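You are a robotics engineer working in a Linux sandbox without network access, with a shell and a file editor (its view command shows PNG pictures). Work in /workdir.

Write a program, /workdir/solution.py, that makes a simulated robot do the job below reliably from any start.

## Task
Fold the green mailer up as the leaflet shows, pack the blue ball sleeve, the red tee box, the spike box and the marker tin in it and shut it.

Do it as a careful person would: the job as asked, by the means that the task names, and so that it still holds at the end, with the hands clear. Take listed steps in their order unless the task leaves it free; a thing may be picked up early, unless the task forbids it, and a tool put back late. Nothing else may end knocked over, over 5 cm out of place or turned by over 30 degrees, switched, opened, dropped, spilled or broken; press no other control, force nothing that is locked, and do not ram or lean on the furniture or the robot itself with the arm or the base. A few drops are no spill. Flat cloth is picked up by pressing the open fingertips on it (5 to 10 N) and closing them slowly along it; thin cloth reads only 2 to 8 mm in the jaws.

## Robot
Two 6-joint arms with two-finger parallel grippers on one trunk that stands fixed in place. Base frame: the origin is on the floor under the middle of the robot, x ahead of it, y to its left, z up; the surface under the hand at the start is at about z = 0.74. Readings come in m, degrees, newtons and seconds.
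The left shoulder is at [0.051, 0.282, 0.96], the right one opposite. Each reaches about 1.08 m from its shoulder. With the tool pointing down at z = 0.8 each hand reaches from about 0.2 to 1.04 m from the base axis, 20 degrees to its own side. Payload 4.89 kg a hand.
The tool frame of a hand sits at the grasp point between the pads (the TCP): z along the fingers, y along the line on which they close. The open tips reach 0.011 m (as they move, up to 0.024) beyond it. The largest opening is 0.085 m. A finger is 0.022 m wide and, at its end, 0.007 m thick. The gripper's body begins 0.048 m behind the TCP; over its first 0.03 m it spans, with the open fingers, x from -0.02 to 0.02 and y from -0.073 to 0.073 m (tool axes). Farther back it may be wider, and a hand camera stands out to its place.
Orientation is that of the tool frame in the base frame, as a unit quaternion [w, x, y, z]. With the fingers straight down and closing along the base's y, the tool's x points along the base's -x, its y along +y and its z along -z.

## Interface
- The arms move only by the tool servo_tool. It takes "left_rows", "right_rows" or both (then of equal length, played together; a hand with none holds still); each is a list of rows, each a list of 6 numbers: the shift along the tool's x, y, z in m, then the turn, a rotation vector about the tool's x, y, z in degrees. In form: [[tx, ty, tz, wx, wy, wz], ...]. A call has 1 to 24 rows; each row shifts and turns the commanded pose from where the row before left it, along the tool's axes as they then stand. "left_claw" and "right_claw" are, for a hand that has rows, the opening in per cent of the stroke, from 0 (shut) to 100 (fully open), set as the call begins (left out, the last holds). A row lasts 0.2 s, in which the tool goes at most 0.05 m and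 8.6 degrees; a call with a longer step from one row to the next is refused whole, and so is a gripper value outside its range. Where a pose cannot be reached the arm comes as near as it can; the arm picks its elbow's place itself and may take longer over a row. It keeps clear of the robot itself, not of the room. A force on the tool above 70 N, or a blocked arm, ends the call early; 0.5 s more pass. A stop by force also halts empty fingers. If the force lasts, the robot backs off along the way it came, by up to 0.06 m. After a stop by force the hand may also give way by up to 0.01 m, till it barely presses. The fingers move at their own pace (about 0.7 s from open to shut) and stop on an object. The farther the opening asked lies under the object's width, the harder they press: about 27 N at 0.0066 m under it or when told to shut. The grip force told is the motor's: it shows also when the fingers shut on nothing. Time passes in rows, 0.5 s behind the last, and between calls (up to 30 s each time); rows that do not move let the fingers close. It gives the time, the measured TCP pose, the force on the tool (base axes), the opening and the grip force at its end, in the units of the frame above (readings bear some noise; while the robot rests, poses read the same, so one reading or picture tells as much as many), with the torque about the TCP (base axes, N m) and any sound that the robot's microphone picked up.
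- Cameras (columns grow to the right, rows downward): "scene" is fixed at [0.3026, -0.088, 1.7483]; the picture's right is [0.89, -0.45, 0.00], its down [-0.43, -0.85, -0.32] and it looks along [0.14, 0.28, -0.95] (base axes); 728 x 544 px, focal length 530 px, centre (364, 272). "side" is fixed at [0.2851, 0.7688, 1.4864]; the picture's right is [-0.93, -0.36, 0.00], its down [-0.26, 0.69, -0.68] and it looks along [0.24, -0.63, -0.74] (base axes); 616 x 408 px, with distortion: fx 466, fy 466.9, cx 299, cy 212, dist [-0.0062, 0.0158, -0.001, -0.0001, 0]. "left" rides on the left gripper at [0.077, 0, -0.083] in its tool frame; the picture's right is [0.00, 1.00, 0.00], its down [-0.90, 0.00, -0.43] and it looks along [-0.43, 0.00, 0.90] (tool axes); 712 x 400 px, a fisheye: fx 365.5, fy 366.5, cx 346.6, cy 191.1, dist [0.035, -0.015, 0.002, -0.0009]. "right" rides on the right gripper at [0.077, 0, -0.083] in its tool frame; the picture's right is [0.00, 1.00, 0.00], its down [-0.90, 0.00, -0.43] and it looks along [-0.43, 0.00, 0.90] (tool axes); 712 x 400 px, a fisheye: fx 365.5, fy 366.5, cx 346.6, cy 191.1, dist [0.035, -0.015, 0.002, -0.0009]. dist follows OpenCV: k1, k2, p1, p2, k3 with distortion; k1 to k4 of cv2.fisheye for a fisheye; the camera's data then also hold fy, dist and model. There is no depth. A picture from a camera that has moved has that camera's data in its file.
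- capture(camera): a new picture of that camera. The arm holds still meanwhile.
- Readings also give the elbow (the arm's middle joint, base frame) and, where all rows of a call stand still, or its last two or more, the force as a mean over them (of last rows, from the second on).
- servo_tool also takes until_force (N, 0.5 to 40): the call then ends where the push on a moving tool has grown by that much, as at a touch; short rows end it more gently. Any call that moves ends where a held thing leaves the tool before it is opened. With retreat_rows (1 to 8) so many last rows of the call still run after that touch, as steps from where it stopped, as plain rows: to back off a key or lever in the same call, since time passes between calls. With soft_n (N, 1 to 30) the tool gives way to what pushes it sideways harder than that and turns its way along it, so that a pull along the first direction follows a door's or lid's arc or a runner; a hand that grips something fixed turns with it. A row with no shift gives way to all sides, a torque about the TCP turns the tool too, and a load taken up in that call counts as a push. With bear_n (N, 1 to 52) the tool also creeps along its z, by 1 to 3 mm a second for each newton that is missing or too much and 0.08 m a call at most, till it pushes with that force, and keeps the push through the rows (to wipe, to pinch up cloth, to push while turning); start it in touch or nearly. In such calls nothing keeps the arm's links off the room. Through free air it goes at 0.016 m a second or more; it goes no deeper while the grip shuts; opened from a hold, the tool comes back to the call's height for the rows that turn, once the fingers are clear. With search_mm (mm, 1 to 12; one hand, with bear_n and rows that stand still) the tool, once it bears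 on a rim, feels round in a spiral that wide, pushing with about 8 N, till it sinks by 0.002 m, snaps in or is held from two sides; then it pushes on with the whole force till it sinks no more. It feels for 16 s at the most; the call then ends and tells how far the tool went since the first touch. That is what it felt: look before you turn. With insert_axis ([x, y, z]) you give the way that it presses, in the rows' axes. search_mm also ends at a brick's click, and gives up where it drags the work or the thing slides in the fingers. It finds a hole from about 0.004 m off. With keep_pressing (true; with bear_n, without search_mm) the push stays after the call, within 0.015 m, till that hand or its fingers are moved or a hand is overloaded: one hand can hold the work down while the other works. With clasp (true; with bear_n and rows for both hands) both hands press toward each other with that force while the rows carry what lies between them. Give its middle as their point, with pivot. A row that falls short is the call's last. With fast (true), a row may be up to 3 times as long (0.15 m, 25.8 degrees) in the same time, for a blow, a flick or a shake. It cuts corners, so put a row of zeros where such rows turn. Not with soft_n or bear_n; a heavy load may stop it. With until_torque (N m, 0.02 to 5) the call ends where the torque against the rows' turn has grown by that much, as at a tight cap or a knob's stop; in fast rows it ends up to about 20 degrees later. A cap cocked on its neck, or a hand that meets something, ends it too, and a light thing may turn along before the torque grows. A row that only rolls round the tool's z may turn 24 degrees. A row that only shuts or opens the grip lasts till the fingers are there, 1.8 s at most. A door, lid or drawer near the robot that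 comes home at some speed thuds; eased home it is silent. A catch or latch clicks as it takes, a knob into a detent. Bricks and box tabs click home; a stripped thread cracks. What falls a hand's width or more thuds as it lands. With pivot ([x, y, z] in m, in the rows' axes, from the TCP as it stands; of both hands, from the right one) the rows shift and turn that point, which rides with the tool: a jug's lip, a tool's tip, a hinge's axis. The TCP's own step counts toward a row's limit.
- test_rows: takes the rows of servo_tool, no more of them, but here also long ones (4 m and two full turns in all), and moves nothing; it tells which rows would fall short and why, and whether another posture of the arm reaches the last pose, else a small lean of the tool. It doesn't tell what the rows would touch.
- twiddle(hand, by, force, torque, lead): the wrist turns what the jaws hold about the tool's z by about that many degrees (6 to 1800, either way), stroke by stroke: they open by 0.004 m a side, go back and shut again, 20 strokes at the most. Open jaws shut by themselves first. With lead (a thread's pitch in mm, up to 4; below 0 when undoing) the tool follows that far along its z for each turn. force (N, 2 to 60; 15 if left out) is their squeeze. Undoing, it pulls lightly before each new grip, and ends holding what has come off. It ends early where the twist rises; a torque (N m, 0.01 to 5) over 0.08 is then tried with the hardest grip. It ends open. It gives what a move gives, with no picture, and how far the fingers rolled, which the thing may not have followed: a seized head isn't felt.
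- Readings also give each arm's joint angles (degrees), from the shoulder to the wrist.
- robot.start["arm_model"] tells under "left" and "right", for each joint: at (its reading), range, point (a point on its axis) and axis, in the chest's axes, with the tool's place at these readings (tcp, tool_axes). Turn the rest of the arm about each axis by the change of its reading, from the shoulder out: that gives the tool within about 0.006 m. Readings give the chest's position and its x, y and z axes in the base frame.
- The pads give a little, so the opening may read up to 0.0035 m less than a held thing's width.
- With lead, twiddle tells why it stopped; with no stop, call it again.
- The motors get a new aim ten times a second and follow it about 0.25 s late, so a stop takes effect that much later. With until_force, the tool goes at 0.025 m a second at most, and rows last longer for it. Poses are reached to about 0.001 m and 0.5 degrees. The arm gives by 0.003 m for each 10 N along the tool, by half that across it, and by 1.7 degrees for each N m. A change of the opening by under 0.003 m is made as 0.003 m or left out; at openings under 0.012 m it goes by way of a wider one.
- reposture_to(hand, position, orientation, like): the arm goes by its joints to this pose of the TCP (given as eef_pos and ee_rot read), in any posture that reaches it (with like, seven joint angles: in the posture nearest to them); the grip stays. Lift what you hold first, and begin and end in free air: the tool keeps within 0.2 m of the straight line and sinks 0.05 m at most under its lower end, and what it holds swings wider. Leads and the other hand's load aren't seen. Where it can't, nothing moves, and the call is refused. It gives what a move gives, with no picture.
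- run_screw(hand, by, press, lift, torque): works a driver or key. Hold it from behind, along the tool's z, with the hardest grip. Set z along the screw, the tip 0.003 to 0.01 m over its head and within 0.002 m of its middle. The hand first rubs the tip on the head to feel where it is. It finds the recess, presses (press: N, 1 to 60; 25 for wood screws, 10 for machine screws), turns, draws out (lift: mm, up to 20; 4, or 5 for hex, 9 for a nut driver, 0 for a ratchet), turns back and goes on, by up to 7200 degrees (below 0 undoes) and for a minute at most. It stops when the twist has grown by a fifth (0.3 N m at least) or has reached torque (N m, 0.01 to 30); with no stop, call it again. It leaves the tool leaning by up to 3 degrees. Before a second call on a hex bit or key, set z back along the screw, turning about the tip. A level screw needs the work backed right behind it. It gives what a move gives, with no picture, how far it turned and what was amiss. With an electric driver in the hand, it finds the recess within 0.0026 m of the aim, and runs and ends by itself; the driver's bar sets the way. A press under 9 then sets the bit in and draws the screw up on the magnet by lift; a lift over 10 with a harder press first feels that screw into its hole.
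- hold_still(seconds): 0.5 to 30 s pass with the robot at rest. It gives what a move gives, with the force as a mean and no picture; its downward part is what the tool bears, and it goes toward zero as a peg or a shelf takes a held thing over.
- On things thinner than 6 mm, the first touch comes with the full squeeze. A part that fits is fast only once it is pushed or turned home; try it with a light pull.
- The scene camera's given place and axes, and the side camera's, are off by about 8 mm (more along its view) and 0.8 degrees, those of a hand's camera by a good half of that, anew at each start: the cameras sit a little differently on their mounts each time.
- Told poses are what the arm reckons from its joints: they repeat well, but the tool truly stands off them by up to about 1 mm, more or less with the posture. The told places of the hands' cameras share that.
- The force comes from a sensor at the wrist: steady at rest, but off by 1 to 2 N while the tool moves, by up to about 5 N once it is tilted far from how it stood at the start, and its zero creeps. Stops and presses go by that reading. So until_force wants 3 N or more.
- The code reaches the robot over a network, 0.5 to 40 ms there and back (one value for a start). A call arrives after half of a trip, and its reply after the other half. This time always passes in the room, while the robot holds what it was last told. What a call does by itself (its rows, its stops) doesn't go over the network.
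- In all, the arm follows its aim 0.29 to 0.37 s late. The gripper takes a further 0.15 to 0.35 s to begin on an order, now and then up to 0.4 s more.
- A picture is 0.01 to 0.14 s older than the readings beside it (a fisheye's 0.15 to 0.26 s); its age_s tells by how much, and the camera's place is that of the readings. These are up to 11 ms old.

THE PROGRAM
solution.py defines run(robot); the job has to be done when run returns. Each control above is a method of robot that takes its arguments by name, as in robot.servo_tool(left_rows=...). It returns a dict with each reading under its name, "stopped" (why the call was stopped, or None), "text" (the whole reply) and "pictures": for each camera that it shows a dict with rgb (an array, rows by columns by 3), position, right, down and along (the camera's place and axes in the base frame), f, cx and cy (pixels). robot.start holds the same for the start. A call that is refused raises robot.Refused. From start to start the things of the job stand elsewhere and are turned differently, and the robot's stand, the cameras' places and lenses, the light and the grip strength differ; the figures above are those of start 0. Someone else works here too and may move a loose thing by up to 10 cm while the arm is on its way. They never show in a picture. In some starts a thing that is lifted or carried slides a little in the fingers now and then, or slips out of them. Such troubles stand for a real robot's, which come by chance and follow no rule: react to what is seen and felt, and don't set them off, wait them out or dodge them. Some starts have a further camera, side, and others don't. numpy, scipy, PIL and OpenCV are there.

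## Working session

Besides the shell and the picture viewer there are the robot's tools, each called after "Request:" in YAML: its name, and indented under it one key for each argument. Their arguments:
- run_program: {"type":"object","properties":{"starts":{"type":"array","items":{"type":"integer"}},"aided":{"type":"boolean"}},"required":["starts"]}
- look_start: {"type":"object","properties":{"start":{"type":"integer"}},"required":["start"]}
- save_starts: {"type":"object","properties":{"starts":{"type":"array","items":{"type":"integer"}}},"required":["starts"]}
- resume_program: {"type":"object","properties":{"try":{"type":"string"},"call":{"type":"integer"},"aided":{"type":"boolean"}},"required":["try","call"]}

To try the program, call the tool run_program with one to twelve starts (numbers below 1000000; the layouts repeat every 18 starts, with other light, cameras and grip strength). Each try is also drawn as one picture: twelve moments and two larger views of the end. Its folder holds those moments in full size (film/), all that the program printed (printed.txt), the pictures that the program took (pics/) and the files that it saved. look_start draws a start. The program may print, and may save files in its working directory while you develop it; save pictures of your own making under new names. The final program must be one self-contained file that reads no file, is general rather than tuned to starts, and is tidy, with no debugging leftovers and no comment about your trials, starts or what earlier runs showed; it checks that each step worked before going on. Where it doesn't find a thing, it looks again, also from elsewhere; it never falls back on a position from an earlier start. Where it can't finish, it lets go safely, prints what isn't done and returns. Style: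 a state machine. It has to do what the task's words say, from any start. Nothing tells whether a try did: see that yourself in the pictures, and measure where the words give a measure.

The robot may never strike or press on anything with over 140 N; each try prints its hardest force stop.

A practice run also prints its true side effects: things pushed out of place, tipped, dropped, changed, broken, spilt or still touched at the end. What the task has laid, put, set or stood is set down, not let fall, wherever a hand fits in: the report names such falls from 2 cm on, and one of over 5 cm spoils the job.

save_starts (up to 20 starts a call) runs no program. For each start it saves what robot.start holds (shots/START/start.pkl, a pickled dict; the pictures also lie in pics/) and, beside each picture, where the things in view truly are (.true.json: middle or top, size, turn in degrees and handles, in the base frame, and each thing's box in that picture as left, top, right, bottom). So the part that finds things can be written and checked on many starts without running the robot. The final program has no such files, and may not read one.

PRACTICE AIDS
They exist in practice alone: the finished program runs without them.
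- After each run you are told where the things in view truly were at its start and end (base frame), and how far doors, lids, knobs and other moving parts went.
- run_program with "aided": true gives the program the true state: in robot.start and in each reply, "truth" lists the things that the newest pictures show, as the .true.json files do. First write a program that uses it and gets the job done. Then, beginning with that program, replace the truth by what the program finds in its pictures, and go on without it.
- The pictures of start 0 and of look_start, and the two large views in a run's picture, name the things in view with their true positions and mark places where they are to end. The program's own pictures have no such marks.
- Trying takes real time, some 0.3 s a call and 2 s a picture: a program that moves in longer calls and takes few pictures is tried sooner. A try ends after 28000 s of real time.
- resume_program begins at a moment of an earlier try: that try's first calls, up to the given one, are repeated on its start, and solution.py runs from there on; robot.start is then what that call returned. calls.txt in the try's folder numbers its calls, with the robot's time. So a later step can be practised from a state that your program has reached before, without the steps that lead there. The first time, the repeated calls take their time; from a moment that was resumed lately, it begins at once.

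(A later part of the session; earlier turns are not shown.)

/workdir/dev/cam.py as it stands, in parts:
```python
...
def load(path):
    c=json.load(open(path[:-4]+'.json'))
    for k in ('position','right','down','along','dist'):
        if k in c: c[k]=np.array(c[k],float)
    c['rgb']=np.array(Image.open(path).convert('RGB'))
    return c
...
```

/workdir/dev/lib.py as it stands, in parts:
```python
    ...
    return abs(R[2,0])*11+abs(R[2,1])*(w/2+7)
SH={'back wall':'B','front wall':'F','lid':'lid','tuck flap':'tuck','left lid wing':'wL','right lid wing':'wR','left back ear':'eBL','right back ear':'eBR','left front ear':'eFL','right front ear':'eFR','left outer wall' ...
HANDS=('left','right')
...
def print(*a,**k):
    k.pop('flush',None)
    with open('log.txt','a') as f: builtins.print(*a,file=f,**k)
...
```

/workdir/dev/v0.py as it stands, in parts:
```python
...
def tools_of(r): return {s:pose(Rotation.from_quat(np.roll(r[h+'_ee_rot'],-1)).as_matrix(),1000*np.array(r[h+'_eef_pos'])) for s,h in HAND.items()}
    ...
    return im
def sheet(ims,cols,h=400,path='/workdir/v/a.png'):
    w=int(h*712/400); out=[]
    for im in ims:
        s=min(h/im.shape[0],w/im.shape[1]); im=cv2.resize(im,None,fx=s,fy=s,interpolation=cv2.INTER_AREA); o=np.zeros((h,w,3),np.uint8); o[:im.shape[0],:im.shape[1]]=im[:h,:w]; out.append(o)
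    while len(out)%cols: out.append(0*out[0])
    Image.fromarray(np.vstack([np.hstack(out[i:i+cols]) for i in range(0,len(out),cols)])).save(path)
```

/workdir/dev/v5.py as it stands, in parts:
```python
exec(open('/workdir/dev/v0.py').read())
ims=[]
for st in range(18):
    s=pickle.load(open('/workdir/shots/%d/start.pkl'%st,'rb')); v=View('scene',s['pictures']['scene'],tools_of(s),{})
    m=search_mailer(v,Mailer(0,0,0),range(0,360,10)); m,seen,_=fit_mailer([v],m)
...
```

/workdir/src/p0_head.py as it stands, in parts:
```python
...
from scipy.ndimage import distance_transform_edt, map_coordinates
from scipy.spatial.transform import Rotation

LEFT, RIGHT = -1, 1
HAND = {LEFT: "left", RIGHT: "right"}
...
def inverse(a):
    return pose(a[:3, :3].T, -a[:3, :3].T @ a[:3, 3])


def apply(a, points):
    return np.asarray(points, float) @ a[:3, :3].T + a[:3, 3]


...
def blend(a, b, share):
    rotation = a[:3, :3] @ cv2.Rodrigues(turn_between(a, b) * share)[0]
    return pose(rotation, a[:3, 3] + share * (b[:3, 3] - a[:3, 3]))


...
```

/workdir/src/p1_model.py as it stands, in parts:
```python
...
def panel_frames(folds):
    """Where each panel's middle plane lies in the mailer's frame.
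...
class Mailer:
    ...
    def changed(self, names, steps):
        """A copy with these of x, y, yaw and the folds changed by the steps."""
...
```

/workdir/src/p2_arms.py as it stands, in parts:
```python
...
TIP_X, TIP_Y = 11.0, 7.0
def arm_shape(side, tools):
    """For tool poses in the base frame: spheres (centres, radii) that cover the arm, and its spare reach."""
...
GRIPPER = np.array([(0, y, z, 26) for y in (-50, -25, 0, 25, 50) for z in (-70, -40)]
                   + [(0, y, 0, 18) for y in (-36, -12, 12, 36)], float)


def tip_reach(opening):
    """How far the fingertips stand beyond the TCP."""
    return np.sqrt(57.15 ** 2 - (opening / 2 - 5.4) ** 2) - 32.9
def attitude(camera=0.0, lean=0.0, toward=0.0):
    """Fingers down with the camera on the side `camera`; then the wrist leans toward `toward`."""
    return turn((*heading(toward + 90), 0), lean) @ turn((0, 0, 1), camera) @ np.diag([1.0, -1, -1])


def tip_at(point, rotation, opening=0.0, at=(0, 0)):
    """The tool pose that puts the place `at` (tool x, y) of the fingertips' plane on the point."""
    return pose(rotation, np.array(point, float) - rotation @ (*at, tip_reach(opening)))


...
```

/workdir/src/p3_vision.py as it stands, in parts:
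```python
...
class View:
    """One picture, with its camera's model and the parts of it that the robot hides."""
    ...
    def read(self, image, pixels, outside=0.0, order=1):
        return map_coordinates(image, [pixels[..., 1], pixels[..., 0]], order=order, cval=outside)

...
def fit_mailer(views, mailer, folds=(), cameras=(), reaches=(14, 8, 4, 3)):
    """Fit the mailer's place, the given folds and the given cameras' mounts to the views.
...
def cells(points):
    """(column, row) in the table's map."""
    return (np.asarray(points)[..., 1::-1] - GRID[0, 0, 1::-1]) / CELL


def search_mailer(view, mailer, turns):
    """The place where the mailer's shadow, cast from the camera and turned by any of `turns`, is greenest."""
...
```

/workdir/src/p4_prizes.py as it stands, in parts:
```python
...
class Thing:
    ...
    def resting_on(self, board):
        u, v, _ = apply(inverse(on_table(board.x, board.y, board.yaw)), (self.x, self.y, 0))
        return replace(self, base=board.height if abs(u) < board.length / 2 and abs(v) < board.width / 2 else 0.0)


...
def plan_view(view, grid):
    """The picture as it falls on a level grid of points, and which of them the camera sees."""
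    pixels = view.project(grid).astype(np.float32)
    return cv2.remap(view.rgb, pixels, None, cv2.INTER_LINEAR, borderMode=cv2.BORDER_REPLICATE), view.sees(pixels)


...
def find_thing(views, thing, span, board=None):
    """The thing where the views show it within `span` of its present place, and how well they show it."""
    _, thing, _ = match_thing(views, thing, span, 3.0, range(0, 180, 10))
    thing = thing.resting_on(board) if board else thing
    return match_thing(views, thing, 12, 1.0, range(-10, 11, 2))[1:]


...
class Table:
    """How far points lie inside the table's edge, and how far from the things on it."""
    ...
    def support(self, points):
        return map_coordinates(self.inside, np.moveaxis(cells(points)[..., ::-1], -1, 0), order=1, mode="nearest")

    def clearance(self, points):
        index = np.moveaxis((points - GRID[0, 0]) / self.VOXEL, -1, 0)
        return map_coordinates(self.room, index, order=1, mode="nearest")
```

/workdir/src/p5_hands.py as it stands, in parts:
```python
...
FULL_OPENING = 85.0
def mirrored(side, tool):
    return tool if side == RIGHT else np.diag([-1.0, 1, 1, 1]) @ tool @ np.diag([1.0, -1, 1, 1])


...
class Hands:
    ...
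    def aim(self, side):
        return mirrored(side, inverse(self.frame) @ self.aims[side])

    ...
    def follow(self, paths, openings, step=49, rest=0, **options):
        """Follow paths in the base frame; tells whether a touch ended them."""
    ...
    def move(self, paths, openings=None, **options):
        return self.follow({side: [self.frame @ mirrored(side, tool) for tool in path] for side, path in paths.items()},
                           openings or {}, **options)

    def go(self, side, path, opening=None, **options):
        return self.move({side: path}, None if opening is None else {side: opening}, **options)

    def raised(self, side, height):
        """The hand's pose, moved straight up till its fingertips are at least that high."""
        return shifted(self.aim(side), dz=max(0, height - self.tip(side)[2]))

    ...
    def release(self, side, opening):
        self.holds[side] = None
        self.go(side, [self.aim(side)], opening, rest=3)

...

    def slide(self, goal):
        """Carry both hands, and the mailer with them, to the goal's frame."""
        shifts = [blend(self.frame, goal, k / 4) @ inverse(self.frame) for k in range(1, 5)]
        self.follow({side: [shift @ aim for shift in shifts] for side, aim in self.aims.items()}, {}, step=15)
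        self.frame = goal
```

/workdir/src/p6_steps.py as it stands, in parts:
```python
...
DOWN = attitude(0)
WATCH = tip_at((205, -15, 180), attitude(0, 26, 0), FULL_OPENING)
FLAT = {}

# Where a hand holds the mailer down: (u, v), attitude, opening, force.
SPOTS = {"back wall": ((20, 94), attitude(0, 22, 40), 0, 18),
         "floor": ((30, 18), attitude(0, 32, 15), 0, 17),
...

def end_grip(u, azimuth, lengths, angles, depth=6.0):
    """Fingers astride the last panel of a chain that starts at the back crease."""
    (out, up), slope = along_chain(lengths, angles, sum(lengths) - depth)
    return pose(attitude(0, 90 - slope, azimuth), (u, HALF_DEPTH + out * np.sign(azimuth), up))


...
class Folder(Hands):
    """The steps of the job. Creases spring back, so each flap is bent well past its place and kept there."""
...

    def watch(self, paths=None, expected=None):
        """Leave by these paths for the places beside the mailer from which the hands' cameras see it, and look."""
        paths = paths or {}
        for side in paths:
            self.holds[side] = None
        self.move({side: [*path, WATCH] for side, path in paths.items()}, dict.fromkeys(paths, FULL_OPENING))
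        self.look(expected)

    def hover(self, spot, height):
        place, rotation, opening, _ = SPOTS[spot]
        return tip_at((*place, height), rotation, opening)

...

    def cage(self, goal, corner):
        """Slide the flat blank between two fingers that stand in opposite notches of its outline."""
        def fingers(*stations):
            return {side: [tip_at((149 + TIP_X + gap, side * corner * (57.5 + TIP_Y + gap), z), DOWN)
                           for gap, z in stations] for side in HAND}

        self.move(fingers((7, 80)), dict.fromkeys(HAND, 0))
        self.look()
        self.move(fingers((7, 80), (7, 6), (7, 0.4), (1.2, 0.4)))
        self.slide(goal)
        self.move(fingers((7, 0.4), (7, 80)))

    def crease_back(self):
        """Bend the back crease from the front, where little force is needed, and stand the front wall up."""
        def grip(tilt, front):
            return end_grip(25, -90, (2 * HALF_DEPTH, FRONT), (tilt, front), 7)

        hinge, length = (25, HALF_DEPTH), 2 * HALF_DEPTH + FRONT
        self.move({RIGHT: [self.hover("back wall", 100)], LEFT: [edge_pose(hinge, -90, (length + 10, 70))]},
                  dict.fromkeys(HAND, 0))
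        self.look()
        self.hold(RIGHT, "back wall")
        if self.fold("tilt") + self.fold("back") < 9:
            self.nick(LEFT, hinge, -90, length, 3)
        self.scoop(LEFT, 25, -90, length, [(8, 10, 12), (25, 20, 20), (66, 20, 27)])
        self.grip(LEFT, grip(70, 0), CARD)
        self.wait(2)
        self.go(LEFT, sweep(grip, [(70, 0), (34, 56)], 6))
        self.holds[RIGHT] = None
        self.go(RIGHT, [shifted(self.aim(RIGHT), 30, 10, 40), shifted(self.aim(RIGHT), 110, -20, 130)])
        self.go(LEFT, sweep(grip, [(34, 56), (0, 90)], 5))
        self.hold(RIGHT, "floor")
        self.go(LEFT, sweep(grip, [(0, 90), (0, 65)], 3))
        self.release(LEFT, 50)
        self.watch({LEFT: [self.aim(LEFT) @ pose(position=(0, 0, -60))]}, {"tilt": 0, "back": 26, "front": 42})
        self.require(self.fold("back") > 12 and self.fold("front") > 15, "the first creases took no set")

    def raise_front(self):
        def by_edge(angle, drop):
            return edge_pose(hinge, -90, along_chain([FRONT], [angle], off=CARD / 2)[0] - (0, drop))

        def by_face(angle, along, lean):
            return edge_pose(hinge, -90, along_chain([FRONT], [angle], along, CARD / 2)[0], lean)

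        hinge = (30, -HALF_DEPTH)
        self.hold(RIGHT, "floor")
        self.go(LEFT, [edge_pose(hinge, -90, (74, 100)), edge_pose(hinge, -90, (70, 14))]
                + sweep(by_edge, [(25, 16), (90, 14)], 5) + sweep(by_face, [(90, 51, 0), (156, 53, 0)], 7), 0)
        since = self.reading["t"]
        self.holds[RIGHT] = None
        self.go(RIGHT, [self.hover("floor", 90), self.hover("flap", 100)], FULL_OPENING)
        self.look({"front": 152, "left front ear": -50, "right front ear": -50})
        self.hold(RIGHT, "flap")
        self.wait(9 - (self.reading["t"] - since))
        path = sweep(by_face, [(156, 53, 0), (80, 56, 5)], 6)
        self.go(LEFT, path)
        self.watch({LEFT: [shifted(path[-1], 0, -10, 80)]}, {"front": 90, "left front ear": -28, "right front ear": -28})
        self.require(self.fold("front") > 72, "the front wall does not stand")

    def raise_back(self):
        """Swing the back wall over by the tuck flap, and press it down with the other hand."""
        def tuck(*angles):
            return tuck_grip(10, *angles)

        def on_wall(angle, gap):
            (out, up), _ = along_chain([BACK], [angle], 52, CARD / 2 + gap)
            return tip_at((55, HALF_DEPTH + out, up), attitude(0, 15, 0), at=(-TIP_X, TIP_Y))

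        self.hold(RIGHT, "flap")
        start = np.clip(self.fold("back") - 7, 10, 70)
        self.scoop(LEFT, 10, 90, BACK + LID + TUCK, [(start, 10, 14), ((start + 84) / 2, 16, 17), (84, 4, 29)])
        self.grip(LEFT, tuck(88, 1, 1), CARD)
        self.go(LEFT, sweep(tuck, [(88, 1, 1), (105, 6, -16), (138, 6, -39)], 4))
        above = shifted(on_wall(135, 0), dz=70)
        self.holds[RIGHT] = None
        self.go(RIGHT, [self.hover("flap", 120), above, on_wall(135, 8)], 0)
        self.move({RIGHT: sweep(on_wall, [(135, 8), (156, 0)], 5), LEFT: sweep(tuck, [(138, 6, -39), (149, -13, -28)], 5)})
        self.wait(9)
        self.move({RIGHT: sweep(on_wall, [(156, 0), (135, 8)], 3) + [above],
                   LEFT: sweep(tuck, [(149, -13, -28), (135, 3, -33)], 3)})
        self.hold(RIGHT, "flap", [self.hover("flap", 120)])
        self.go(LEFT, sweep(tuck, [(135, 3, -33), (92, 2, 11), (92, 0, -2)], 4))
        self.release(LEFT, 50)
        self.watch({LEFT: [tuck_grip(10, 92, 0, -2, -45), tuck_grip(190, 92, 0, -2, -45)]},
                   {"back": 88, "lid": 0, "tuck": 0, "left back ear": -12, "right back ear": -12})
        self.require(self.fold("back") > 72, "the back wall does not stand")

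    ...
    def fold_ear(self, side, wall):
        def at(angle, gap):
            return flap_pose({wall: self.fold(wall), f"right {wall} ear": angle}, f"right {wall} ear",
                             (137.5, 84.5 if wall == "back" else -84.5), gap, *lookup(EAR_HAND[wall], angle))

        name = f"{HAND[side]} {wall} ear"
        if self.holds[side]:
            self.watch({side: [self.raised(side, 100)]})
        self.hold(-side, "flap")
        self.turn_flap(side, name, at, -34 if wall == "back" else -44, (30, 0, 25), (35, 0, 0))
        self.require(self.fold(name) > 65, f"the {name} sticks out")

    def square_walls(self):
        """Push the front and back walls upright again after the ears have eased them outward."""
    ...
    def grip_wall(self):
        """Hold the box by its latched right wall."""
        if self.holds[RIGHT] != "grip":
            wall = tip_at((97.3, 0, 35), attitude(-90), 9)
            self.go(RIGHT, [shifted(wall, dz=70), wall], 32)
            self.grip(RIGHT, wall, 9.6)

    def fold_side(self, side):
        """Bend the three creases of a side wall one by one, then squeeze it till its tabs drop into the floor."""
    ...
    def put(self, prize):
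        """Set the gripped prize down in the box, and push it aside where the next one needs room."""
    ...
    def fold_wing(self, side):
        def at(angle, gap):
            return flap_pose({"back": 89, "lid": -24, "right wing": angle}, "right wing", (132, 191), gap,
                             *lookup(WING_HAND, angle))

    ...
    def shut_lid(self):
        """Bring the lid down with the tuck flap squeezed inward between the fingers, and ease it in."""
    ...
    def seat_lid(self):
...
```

```bash
cd /workdir; python3 - <<'E'
s=open('src/p6_steps.py').read()
a=s.index('    def watch(self'); b=s.index('    def hover(')
s=s[:a]+'''    def leave(self, paths):
        """Leave by these paths for the places beside the mailer from which the hands' cameras see it."""
        self.holds.update(dict.fromkeys(paths))
        self.move(paths)
        self.move({side: [WATCH] for side in paths}, dict.fromkeys(paths, FULL_OPENING))

    def carry(self, goal):
        """Move both hands, and the mailer that they hold, to the goal's place."""
        shifts = [blend(self.frame, goal.frame, k / 4) @ inverse(self.frame) for k in range(1, 5)]
        self.mailer, self.frame = goal, goal.frame
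        self.follow({side: [shift @ aim for shift in shifts] for side, aim in self.aims.items()}, {}, step=15)

'''+s[b:]
s=s.replace("FLAT = {}\n","")
s=s.replace('''            self.holds[side] = None
            self.go(side, [*by, self.hover(spot, 100)], opening)''','''            self.holds[side] = None
            self.go(side, [self.raised(side, 60), *by, self.hover(spot, 100)], opening)''')
s=s.replace('''    def cage(self, goal, corner):
        """Slide the flat blank between two fingers that stand in opposite notches of its outline."""
        def fingers(*stations):
            return {side: [tip_at((149 + TIP_X + gap, side * corner * (57.5 + TIP_Y + gap), z), DOWN)
                           for gap, z in stations] for side in HAND}
''','''    def cage(self, goal, corner):
        """Slide the flat blank between two fingers that stand in opposite notches of its outline."""
        def fingers(*stations):
            return {side: [in_notch(side * corner, gap, z) for gap, z in stations] for side in HAND}
''').replace("self.slide(goal)\n","self.carry(goal)\n")
s=s.replace('''def end_grip(''','''def in_notch(corner, gap, height):
    """Shut fingers in the notch between a flat side wall and the ear behind (1) or before (-1) it."""
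    return tip_at((149 + TIP_X + gap, corner * (57.5 + TIP_Y + gap), height), DOWN)


def end_grip(''')
import re
def two(m): 
    ind=m.group(1); return f"{ind}self.leave({m.group(2)})\n{ind}self.look({m.group(3)})\n"
s=s.replace('''        if self.holds[side]:
            self.watch({side: [self.raised(side, 100)]})''','''        if self.holds[side]:
            self.leave({side: [self.raised(side, 100)]})''')
s=re.sub(r'( +)self\.watch\((\{.*?\]\}|\{side: \[self.raised\(side, 110\)\], \*\*.*?else \{\}\)\}),\s+(\{[^\n]*\})\)\n',two,s,flags=re.S)
s=s.replace('self.leave({RIGHT: [], LEFT: [self.hover("flap", 100)]})','self.leave({RIGHT: [self.aim(RIGHT)], LEFT: [self.hover("flap", 100)]})')
open('src/p6_steps.py','w').write(s)
s=open('src/p5_hands.py').read()
s=s[:s.index('    def slide(')]+'\n'
open('src/p5_hands.py','w').write(s)
E
grep -n "self.leave\|self.look\|self.watch" src/p6_steps.py
cat > src/p7_plan.py <<'E'
# ------------------------------------------------------------------ where on the table to work

FOLDING = {"back crease": lambda hands: hands.crease_back(),
           "front wall": lambda hands: hands.raise_front(),
           "back wall": lambda hands: hands.raise_back(),
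           "left back ear": lambda hands: hands.fold_ear(LEFT, "back"),
           "left front ear": lambda hands: hands.fold_ear(LEFT, "front"),
           "right back ear": lambda hands: hands.fold_ear(RIGHT, "back"),
           "right front ear": lambda hands: hands.fold_ear(RIGHT, "front"),
           "square walls": lambda hands: hands.square_walls(),
           "right wall": lambda hands: hands.fold_side(RIGHT),
           "left wall": lambda hands: hands.fold_side(LEFT)}
CLOSING = {"right wing": lambda hands: hands.fold_wing(RIGHT),
           "left wing": lambda hands: hands.fold_wing(LEFT),
           "shut lid": lambda hands: hands.shut_lid(),
           "seat lid": lambda hands: hands.seat_lid()}


class Rehearsal(Folder):
    """Goes through steps without the robot and collects the poses that they ask of the hands."""

    def __init__(self, steps, folds):
        self.mailer, self.frame, self.reading = Mailer(0, 0, 0, dict(folds)), np.eye(4), {"t": 0}
        self.aims = {side: mirrored(side, WATCH) for side in HAND}
        self.holds = dict.fromkeys(HAND)
        self.kept = [self.aims]
        for step in steps:
            step(self)
        self.poses = {side: np.array([aims[side] for aims in self.kept]) for side in HAND}

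    def play(self, rows, openings, options):
        for row in rows:
            self.aims = {**self.aims, **row}
            wrists = [apply(aims[side], (60, 0, -250)) for side in HAND for aims in (self.aims, self.kept[-1])]
            if max(np.linalg.norm(np.diff(wrists, axis=0)[::2], axis=1)) > (12 if row is rows[-1] else 45):
                self.kept.append(self.aims)

    def look(self, expected=None):
        self.mailer.folds.update(expected or {})

    def tools(self):
        return self.aims

    def opening(self, side):
        return 0.0

    def force(self, side):
        return np.zeros(3)

    def require(self, condition, trouble):
        pass

    def wait(self, seconds):
        pass


def hand_margins(table, frame, poses):
    """The least spare reach, gap between the arms and gap to things on the table over these poses."""
    tools = {side: frame @ poses[side] for side in HAND}
    (left, radii, left_spare), (right, _, right_spare) = (arm_shape(side, tools[side]) for side in (LEFT, RIGHT))
    squares = (left ** 2).sum(-1)[:, :, None] + (right ** 2).sum(-1)[:, None] - 2 * left @ right.transpose(0, 2, 1)
    apart = (np.sqrt(squares.min(0)) - radii[:, None] - radii).min()
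    both = np.concatenate(list(tools.values()))
    spheres = HAND_SPHERES[:, :3] @ both[:, :3, :3].transpose(0, 2, 1) + both[:, None, :3, 3]
    return min(left_spare.min(), right_spare.min()), apart, (table.clearance(spheres) - HAND_SPHERES[:, 3]).min()


def shortfall(margins, wanted):
    return float((np.maximum(0, np.subtract(wanted, margins)) ** 2).sum())


def best_place(table, mailer, work, room, carrying):
    """The place where the rehearsed work fits best: (mailer there, how much better it is than the present one).

    `room` is the gap wanted round the card, and `carrying` holds the hands' poses while they slide it.
    """
    card = np.vstack([apply(frame, EDGES[name][0][::3]) for name, frame in panel_frames(mailer.folds).items()])
    feet = [(u, v, 0) for u, v, _ in card[card[:, 2] < 10] if abs(u) < 215 and abs(v) < 125]
    here = min(10, table.clearance(apply(mailer.frame, card)).min())

    def placed(step):
        return mailer.changed(("x", "y", "yaw"), step)

    def cost(step):
        frame = placed(step).frame
        total = shortfall([*hand_margins(table, frame, work.poses), table.clearance(apply(frame, card)).min(),
                           table.support(apply(frame, feet)).min()], [35, 10, 20, room, 10])
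        if any(step):
            frames = [blend(mailer.frame, frame, share) for share in (0, 0.25, 0.5, 0.75, 1)]
            spare, _, gap = hand_margins(table, np.array(frames), carrying)
            passing = min(table.clearance(apply(between, card)).min() for between in frames)
            total += shortfall([spare, gap, passing], [15, 8, here])
        return total + 0.002 * (step[0] ** 2 + step[1] ** 2) + 0.02 * step[2] ** 2

    steps = [(x, y, yaw - mailer.yaw) for x in range(-120, 121, 60) for y in range(-120, 121, 60) for yaw in (-120, -95)]
    start = np.array(min(steps + [(0, 0, 0.1)], key=cost), float)
    simplex = start + np.vstack([np.zeros(3), np.diag([25, 25, 8])])
    found = minimize(cost, start, method="Nelder-Mead", options={"initial_simplex": simplex, "maxfev": 90})
    return placed(found.x), cost(np.zeros(3)) - found.fun


E
python3 - <<'E'
s=open('/workdir/src/p2_arms.py').read()
s=s.replace('''                   + [(0, y, 0, 18) for y in (-36, -12, 12, 36)], float)
''','''                   + [(0, y, 0, 18) for y in (-36, -12, 12, 36)], float)
# Fewer spheres that also cover the shut fingertips, the camera and the wrist.
HAND_SPHERES = np.array([(0, 0, 14, 13), (0, 30, -30, 24), (0, -30, -30, 24), (0, 45, -60, 28), (0, -45, -60, 28),
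                         (77, 0, -90, 30), (0, 0, -110, 45), (0, 0, -170, 45), (0, 0, -240, 55)], float)
''')
open('/workdir/src/p2_arms.py','w').write(s)
E
sed -i 's/^from scipy.spatial.transform import Rotation/from scipy.optimize import minimize\nfrom scipy.spatial.transform import Rotation/' src/p0_head.py
sed -i 's/p\[0-4\]\*/p[0-7]*/' dev/v0.py
cat > dev/v6.py <<'E'
exec(open('/workdir/dev/v0.py').read())
t0=time.time(); A=Rehearsal(FOLDING.values(),{}); print(len(A.kept),time.time()-t0,A.mailer.folds)
B=Rehearsal([Folder.open_lid,*[(lambda h,p=p:h.put(p)) for p in (SLEEVE,SPIKES,TIN,TEES)],*CLOSING.values()],A.mailer.folds); print(len(B.kept))
ims=[]
for st in map(int,sys.argv[1:]):
    s=pickle.load(open('/workdir/shots/%d/start.pkl'%st,'rb')); v=View('scene',s['pictures']['scene'],tools_of(s),{})
    m=search_mailer(v,Mailer(0,0,0),range(0,360,10)); m,seen,_=fit_mailer([v],m)
    P=[find_thing([v],replace(p,x=600,y=0),500) for p in (SLEEVE,TEES,SPIKES,TIN)]; P=[p for p,sc in P if sc>.95]
    b,sc=find_thing([v],replace(BOARD,x=np.median([p.x for p in P]),y=np.median([p.y for p in P])),120)
    P=[p.resting_on(b) for p in P]
    T=Table(v,m,P+[b]); t0=time.time()
    cg=lambda c:{side:mirrored(side,in_notch(side*c,7,0))[None] for side in HAND}
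    c=max((-1,1),key=lambda c:-shortfall(hand_margins(T,m.frame,cg(c)),[35,10,20]))
    g,gain=best_place(T,m,A,15,cg(c)); dt=time.time()-t0
    g2=replace(g,folds=A.mailer.folds); wall={LEFT:mirrored(LEFT,WATCH)[None],RIGHT:tip_at((97.3,0,35),attitude(-90),9)[None]}
    h,gain2=best_place(T,g2,B,70,wall)
    F=lambda m:'(%.0f %.0f %.0f)'%(m.x,m.y,m.yaw); M=lambda m,W:np.round(hand_margins(T,m.frame,W.poses))
    print(st,F(m),M(m,A),c,np.round(hand_margins(T,m.frame,cg(c))),'->',F(g),M(g,A),'%.0f'%gain,'|',M(g,B),'->',F(h),M(h,B),'%.0f'%gain2,'%.1fs'%dt)
    im=np.clip(plan_view(v,GRID)[0],0,255).astype(np.uint8); im[~plan_view(v,GRID)[1]]//=4
    for mm,col in ((g,(255,0,0)),(replace(h,folds=B.mailer.folds),(0,0,255))):
        for n,f in mm.frames().items(): cv2.polylines(im,[np.round(cells(apply(f,EDGES[n][0]))).astype(np.int32)],True,col)
    ims.append(im[::-1,::-1][50:,70:370])
while len(ims)%6: ims.append(0*ims[0])
Image.fromarray(np.vstack([np.hstack(ims[i:i+6]) for i in range(0,len(ims),6)])).save('/workdir/v/a.png')
E
python3 dev/v6.py $(seq 0 17)
```

```text
150:        self.look()
163:        self.look()
177:        self.leave({LEFT: [self.aim(LEFT) @ pose(position=(0, 0, -60))]})
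178:        self.look({"tilt": 0, "back": 26, "front": 42})
195:        self.look({"front": 152, "left front ear": -50, "right front ear": -50})
200:        self.leave({LEFT: [shifted(path[-1], 0, -10, 80)]})
201:        self.look({"front": 90, "left front ear": -28, "right front ear": -28})
228:        self.leave({LEFT: [tuck_grip(10, 92, 0, -2, -45), tuck_grip(190, 92, 0, -2, -45)]})
229:        self.look({"back": 88, "lid": 0, "tuck": 0, "left back ear": -12, "right back ear": -12})
240:        self.leave({side: [self.raised(side, 120)]})
241:        self.look({name: 91})
250:            self.leave({side: [self.raised(side, 100)]})
269:        self.leave({RIGHT: [self.aim(RIGHT)], LEFT: [self.hover("flap", 100)]})
270:        self.look({"front": 90, "back": 88, "tuck": 5})
299:        self.look()
335:        self.leave({side: [self.raised(side, 110)], **({LEFT: [self.raised(LEFT, 120)]} if side == RIGHT else {})},
355:        self.watch({LEFT: [shifted(self.aim(LEFT), 170)], RIGHT: [self.raised(RIGHT, 110)]})
356:        self.look({"lid": -25, "tuck": 52})
396:        self.leave({-side: [clear, shifted(clear, 150)]})
397:        self.look({"lid": -24, "tuck": 52})
431:        self.leave({LEFT: [self.raised(LEFT, 160)]})
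432:        self.look({"lid": 88, "tuck": 92})
439:        self.leave({LEFT: [self.raised(LEFT, 130)]})
440:        self.look({"lid": 90, "tuck": 90})Traceback (most recent call last):
  File "/workdir/dev/v6.py", line 2, in <module>
    t0=time.time(); A=Rehearsal(FOLDING.values(),{}); print(len(A.kept),time.time()-t0,A.mailer.folds)
                      ~~~~~~~~~^^^^^^^^^^^^^^^^^^^^^
  File "/workdir/src/p7_plan.py", line 28, in __init__
    step(self)
    ~~~~^^^^^^
  File "/workdir/src/p7_plan.py", line 11, in <lambda>
    "right wall": lambda hands: hands.fold_side(RIGHT),
                                ~~~~~~~~~~~~~~~^^^^^^^
  File "/workdir/src/p6_steps.py", line 335, in fold_side
    self.leave({side: [self.raised(side, 110)], **({LEFT: [self.raised(LEFT, 120)]} if side == RIGHT else {})},
    ~~~~~~~~~~^^^^^^^^^^^^^^^^^^^^^^^^^^^^^^^^^^^^^^^^^^^^^^^^^^^^^^^^^^^^^^^^^^^^^^^^^^^^^^^^^^^^^^^^^^^^^^^^^
               {f"{hand} outer": 90, f"{hand} rim": 81, f"{hand} inner": 99})
               ^^^^^^^^^^^^^^^^^^^^^^^^^^^^^^^^^^^^^^^^^^^^^^^^^^^^^^^^^^^^^^
TypeError: Folder.leave() takes 2 positional arguments but 3 were given
```

```bash
cd /workdir; python3 - <<'E'
s=open('src/p6_steps.py').read()
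s=s.replace('''        self.leave({side: [self.raised(side, 110)], **({LEFT: [self.raised(LEFT, 120)]} if side == RIGHT else {})},
                   {f"{hand} outer": 90, f"{hand} rim": 81, f"{hand} inner": 99})
''','''        self.leave({each: [self.raised(each, 115)] for each in {side, LEFT}})
        self.look({f"{hand} outer": 90, f"{hand} rim": 81, f"{hand} inner": 99})
''').replace("self.watch(","self.leave(")
open('src/p6_steps.py','w').write(s)
E
python3 dev/v6.py $(seq 0 17)
```

```text
364 0.1596205234527588 {'tilt': 0, 'back': 88, 'front': 90, 'left front ear': 91, 'right front ear': 91, 'lid': 0, 'tuck': 5, 'left back ear': 91, 'right back ear': 91, 'right outer': 90, 'right rim': 81, 'right inner': 99, 'left outer': 90, 'left rim': 81, 'left inner': 99}
167
0 (406 247 -118) [-74.  16.  26.] -1 [136. 109. 180.] -> (509 311 -122) [32.  3. 24.] 11881 | [ 12. -36.  31.] -> (504 293 -114) [ 35. -28.  42.] 1193 0.7s
1 (397 271 -76) [-83.  16.  63.] -1 [113. 210. 119.] -> (474 210 -132) [26.  7. 12.] 13694 | [ 39. -33.  23.] -> (475 203 -126) [ 55. -28.  30.] 437 0.6s
2 (410 205 -100) [-41.  16. -10.] -1 [188. 201.  81.] -> (464 155 -125) [21. 16. -4.] 5835 | [ 76. -28.  17.] -> (461 154 -124) [ 77. -28.  20.] 8 0.6s
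3 (351 245 -109) [-123.   -4.    5.] -1 [150. 112. 131.] -> (510 207 -114) [ 34.  16. -11.] 24090 | [ 84. -28.  45.] -> (510 207 -114) [ 84. -28.  45.] -0 0.6s
4 (433 241 -89) [-32.  16.  -9.] -1 [188. 217. 108.] -> (497 206 -123) [32. 16. 11.] 5216 | [ 63. -28.  22.] -> (497 206 -123) [ 63. -28.  22.] -0 0.6s
5 (444 226 -102) [-31.  16.  92.] -1 [179. 198. 183.] -> (480 184 -94) [36. 16. 71.] 4285 | [113. -28.  96.] -> (480 184 -94) [113. -28.  96.] -0 0.6s
6 (477 272 -88) [-11.  16.   2.] -1 [195. 214. 112.] -> (525 283 -116) [35. 13. 20.] 2381 | [ 32. -28.  89.] -> (523 280 -116) [ 35. -28.  92.] 12 0.6s
7 (514 204 -98) [43. 16. -3.] -1 [198. 216.  72.] -> (521 228 -102) [35. 16. 20.] 505 | [ 88. -28. 138.] -> (521 228 -102) [ 88. -28. 138.] -0 0.5s
8 (452 267 -92) [-35.  16.  18.] -1 [186. 203.  79.] -> (503 336 -123) [32. -1. 16.] 4400 | [ -7. -39.   5.] -> (493 300 -113) [ 35. -28.  27.] 2915 0.6s
9 (763 110 -166) [-235.  -55.   -7.] 1 [ 32. 200.  47.] -> (613 -2 -63) [ 32.  16. -13.] 75502 | [-57. -28.  23.] -> (647 151 -94) [ 31. -28.  85.] 13197 0.6s
10 (710 194 -117) [-92.  16.  13.] -1 [124. 194. 128.] -> (612 215 -90) [19. 16. 17.] 15556 | [ 15. -28. 115.] -> (607 215 -93) [ 35. -28. 114.] 415 0.6s
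11 (370 204 -87) [-78.  16.  11.] -1 [120. 219.  68.] -> (492 318 -127) [28. -2. 29.] 12451 | [ 13. -40. 121.] -> (492 284 -115) [ 48. -28. 129.] 1540 0.5s
12 (418 104 -85) [-21.  16.   8.] -1 [183. 256.  92.] -> (399 82 -104) [35. 16. 20.] 3227 | [ 64. -28. 113.] -> (399 82 -104) [ 64. -28. 113.] -0 0.5s
13 (410 226 -109) [-64.  16.  18.] -1 [161. 155.  95.] -> (451 132 -133) [30. 16. -1.] 9015 | [ 65. -28.  17.] -> (448 132 -132) [ 66. -28.  20.] 10 0.5s
14 (367 200 -76) [-120.   16.  -11.] -1 [ 85. 240.  59.] -> (498 214 -119) [26. 16.  7.] 24544 | [ 70. -28.  21.] -> (498 214 -119) [ 70. -28.  21.] -0 0.7s
15 (439 162 -137) [15.  9.  5.] -1 [124. 125.  93.] -> (473 192 -135) [34.  7. 19.] 598 | [ 40. -33.  21.] -> (477 184 -129) [ 56. -28.  32.] 442 0.7s
16 (358 177 -124) [-80.  16. -24.] -1 [148. 126.  47.] -> (414 111 -100) [ 25.  16. -28.] 12685 | [ 93. -28.  86.] -> (414 111 -100) [ 93. -28.  86.] -0 0.6s
17 (530 324 -105) [20. 16. 22.] -1 [148. 172.  81.] -> (538 324 -110) [35. 15. 21.] 216 | [ -6. -28.  75.] -> (517 290 -108) [ 35. -28. 101.] 1660 0.6s
```

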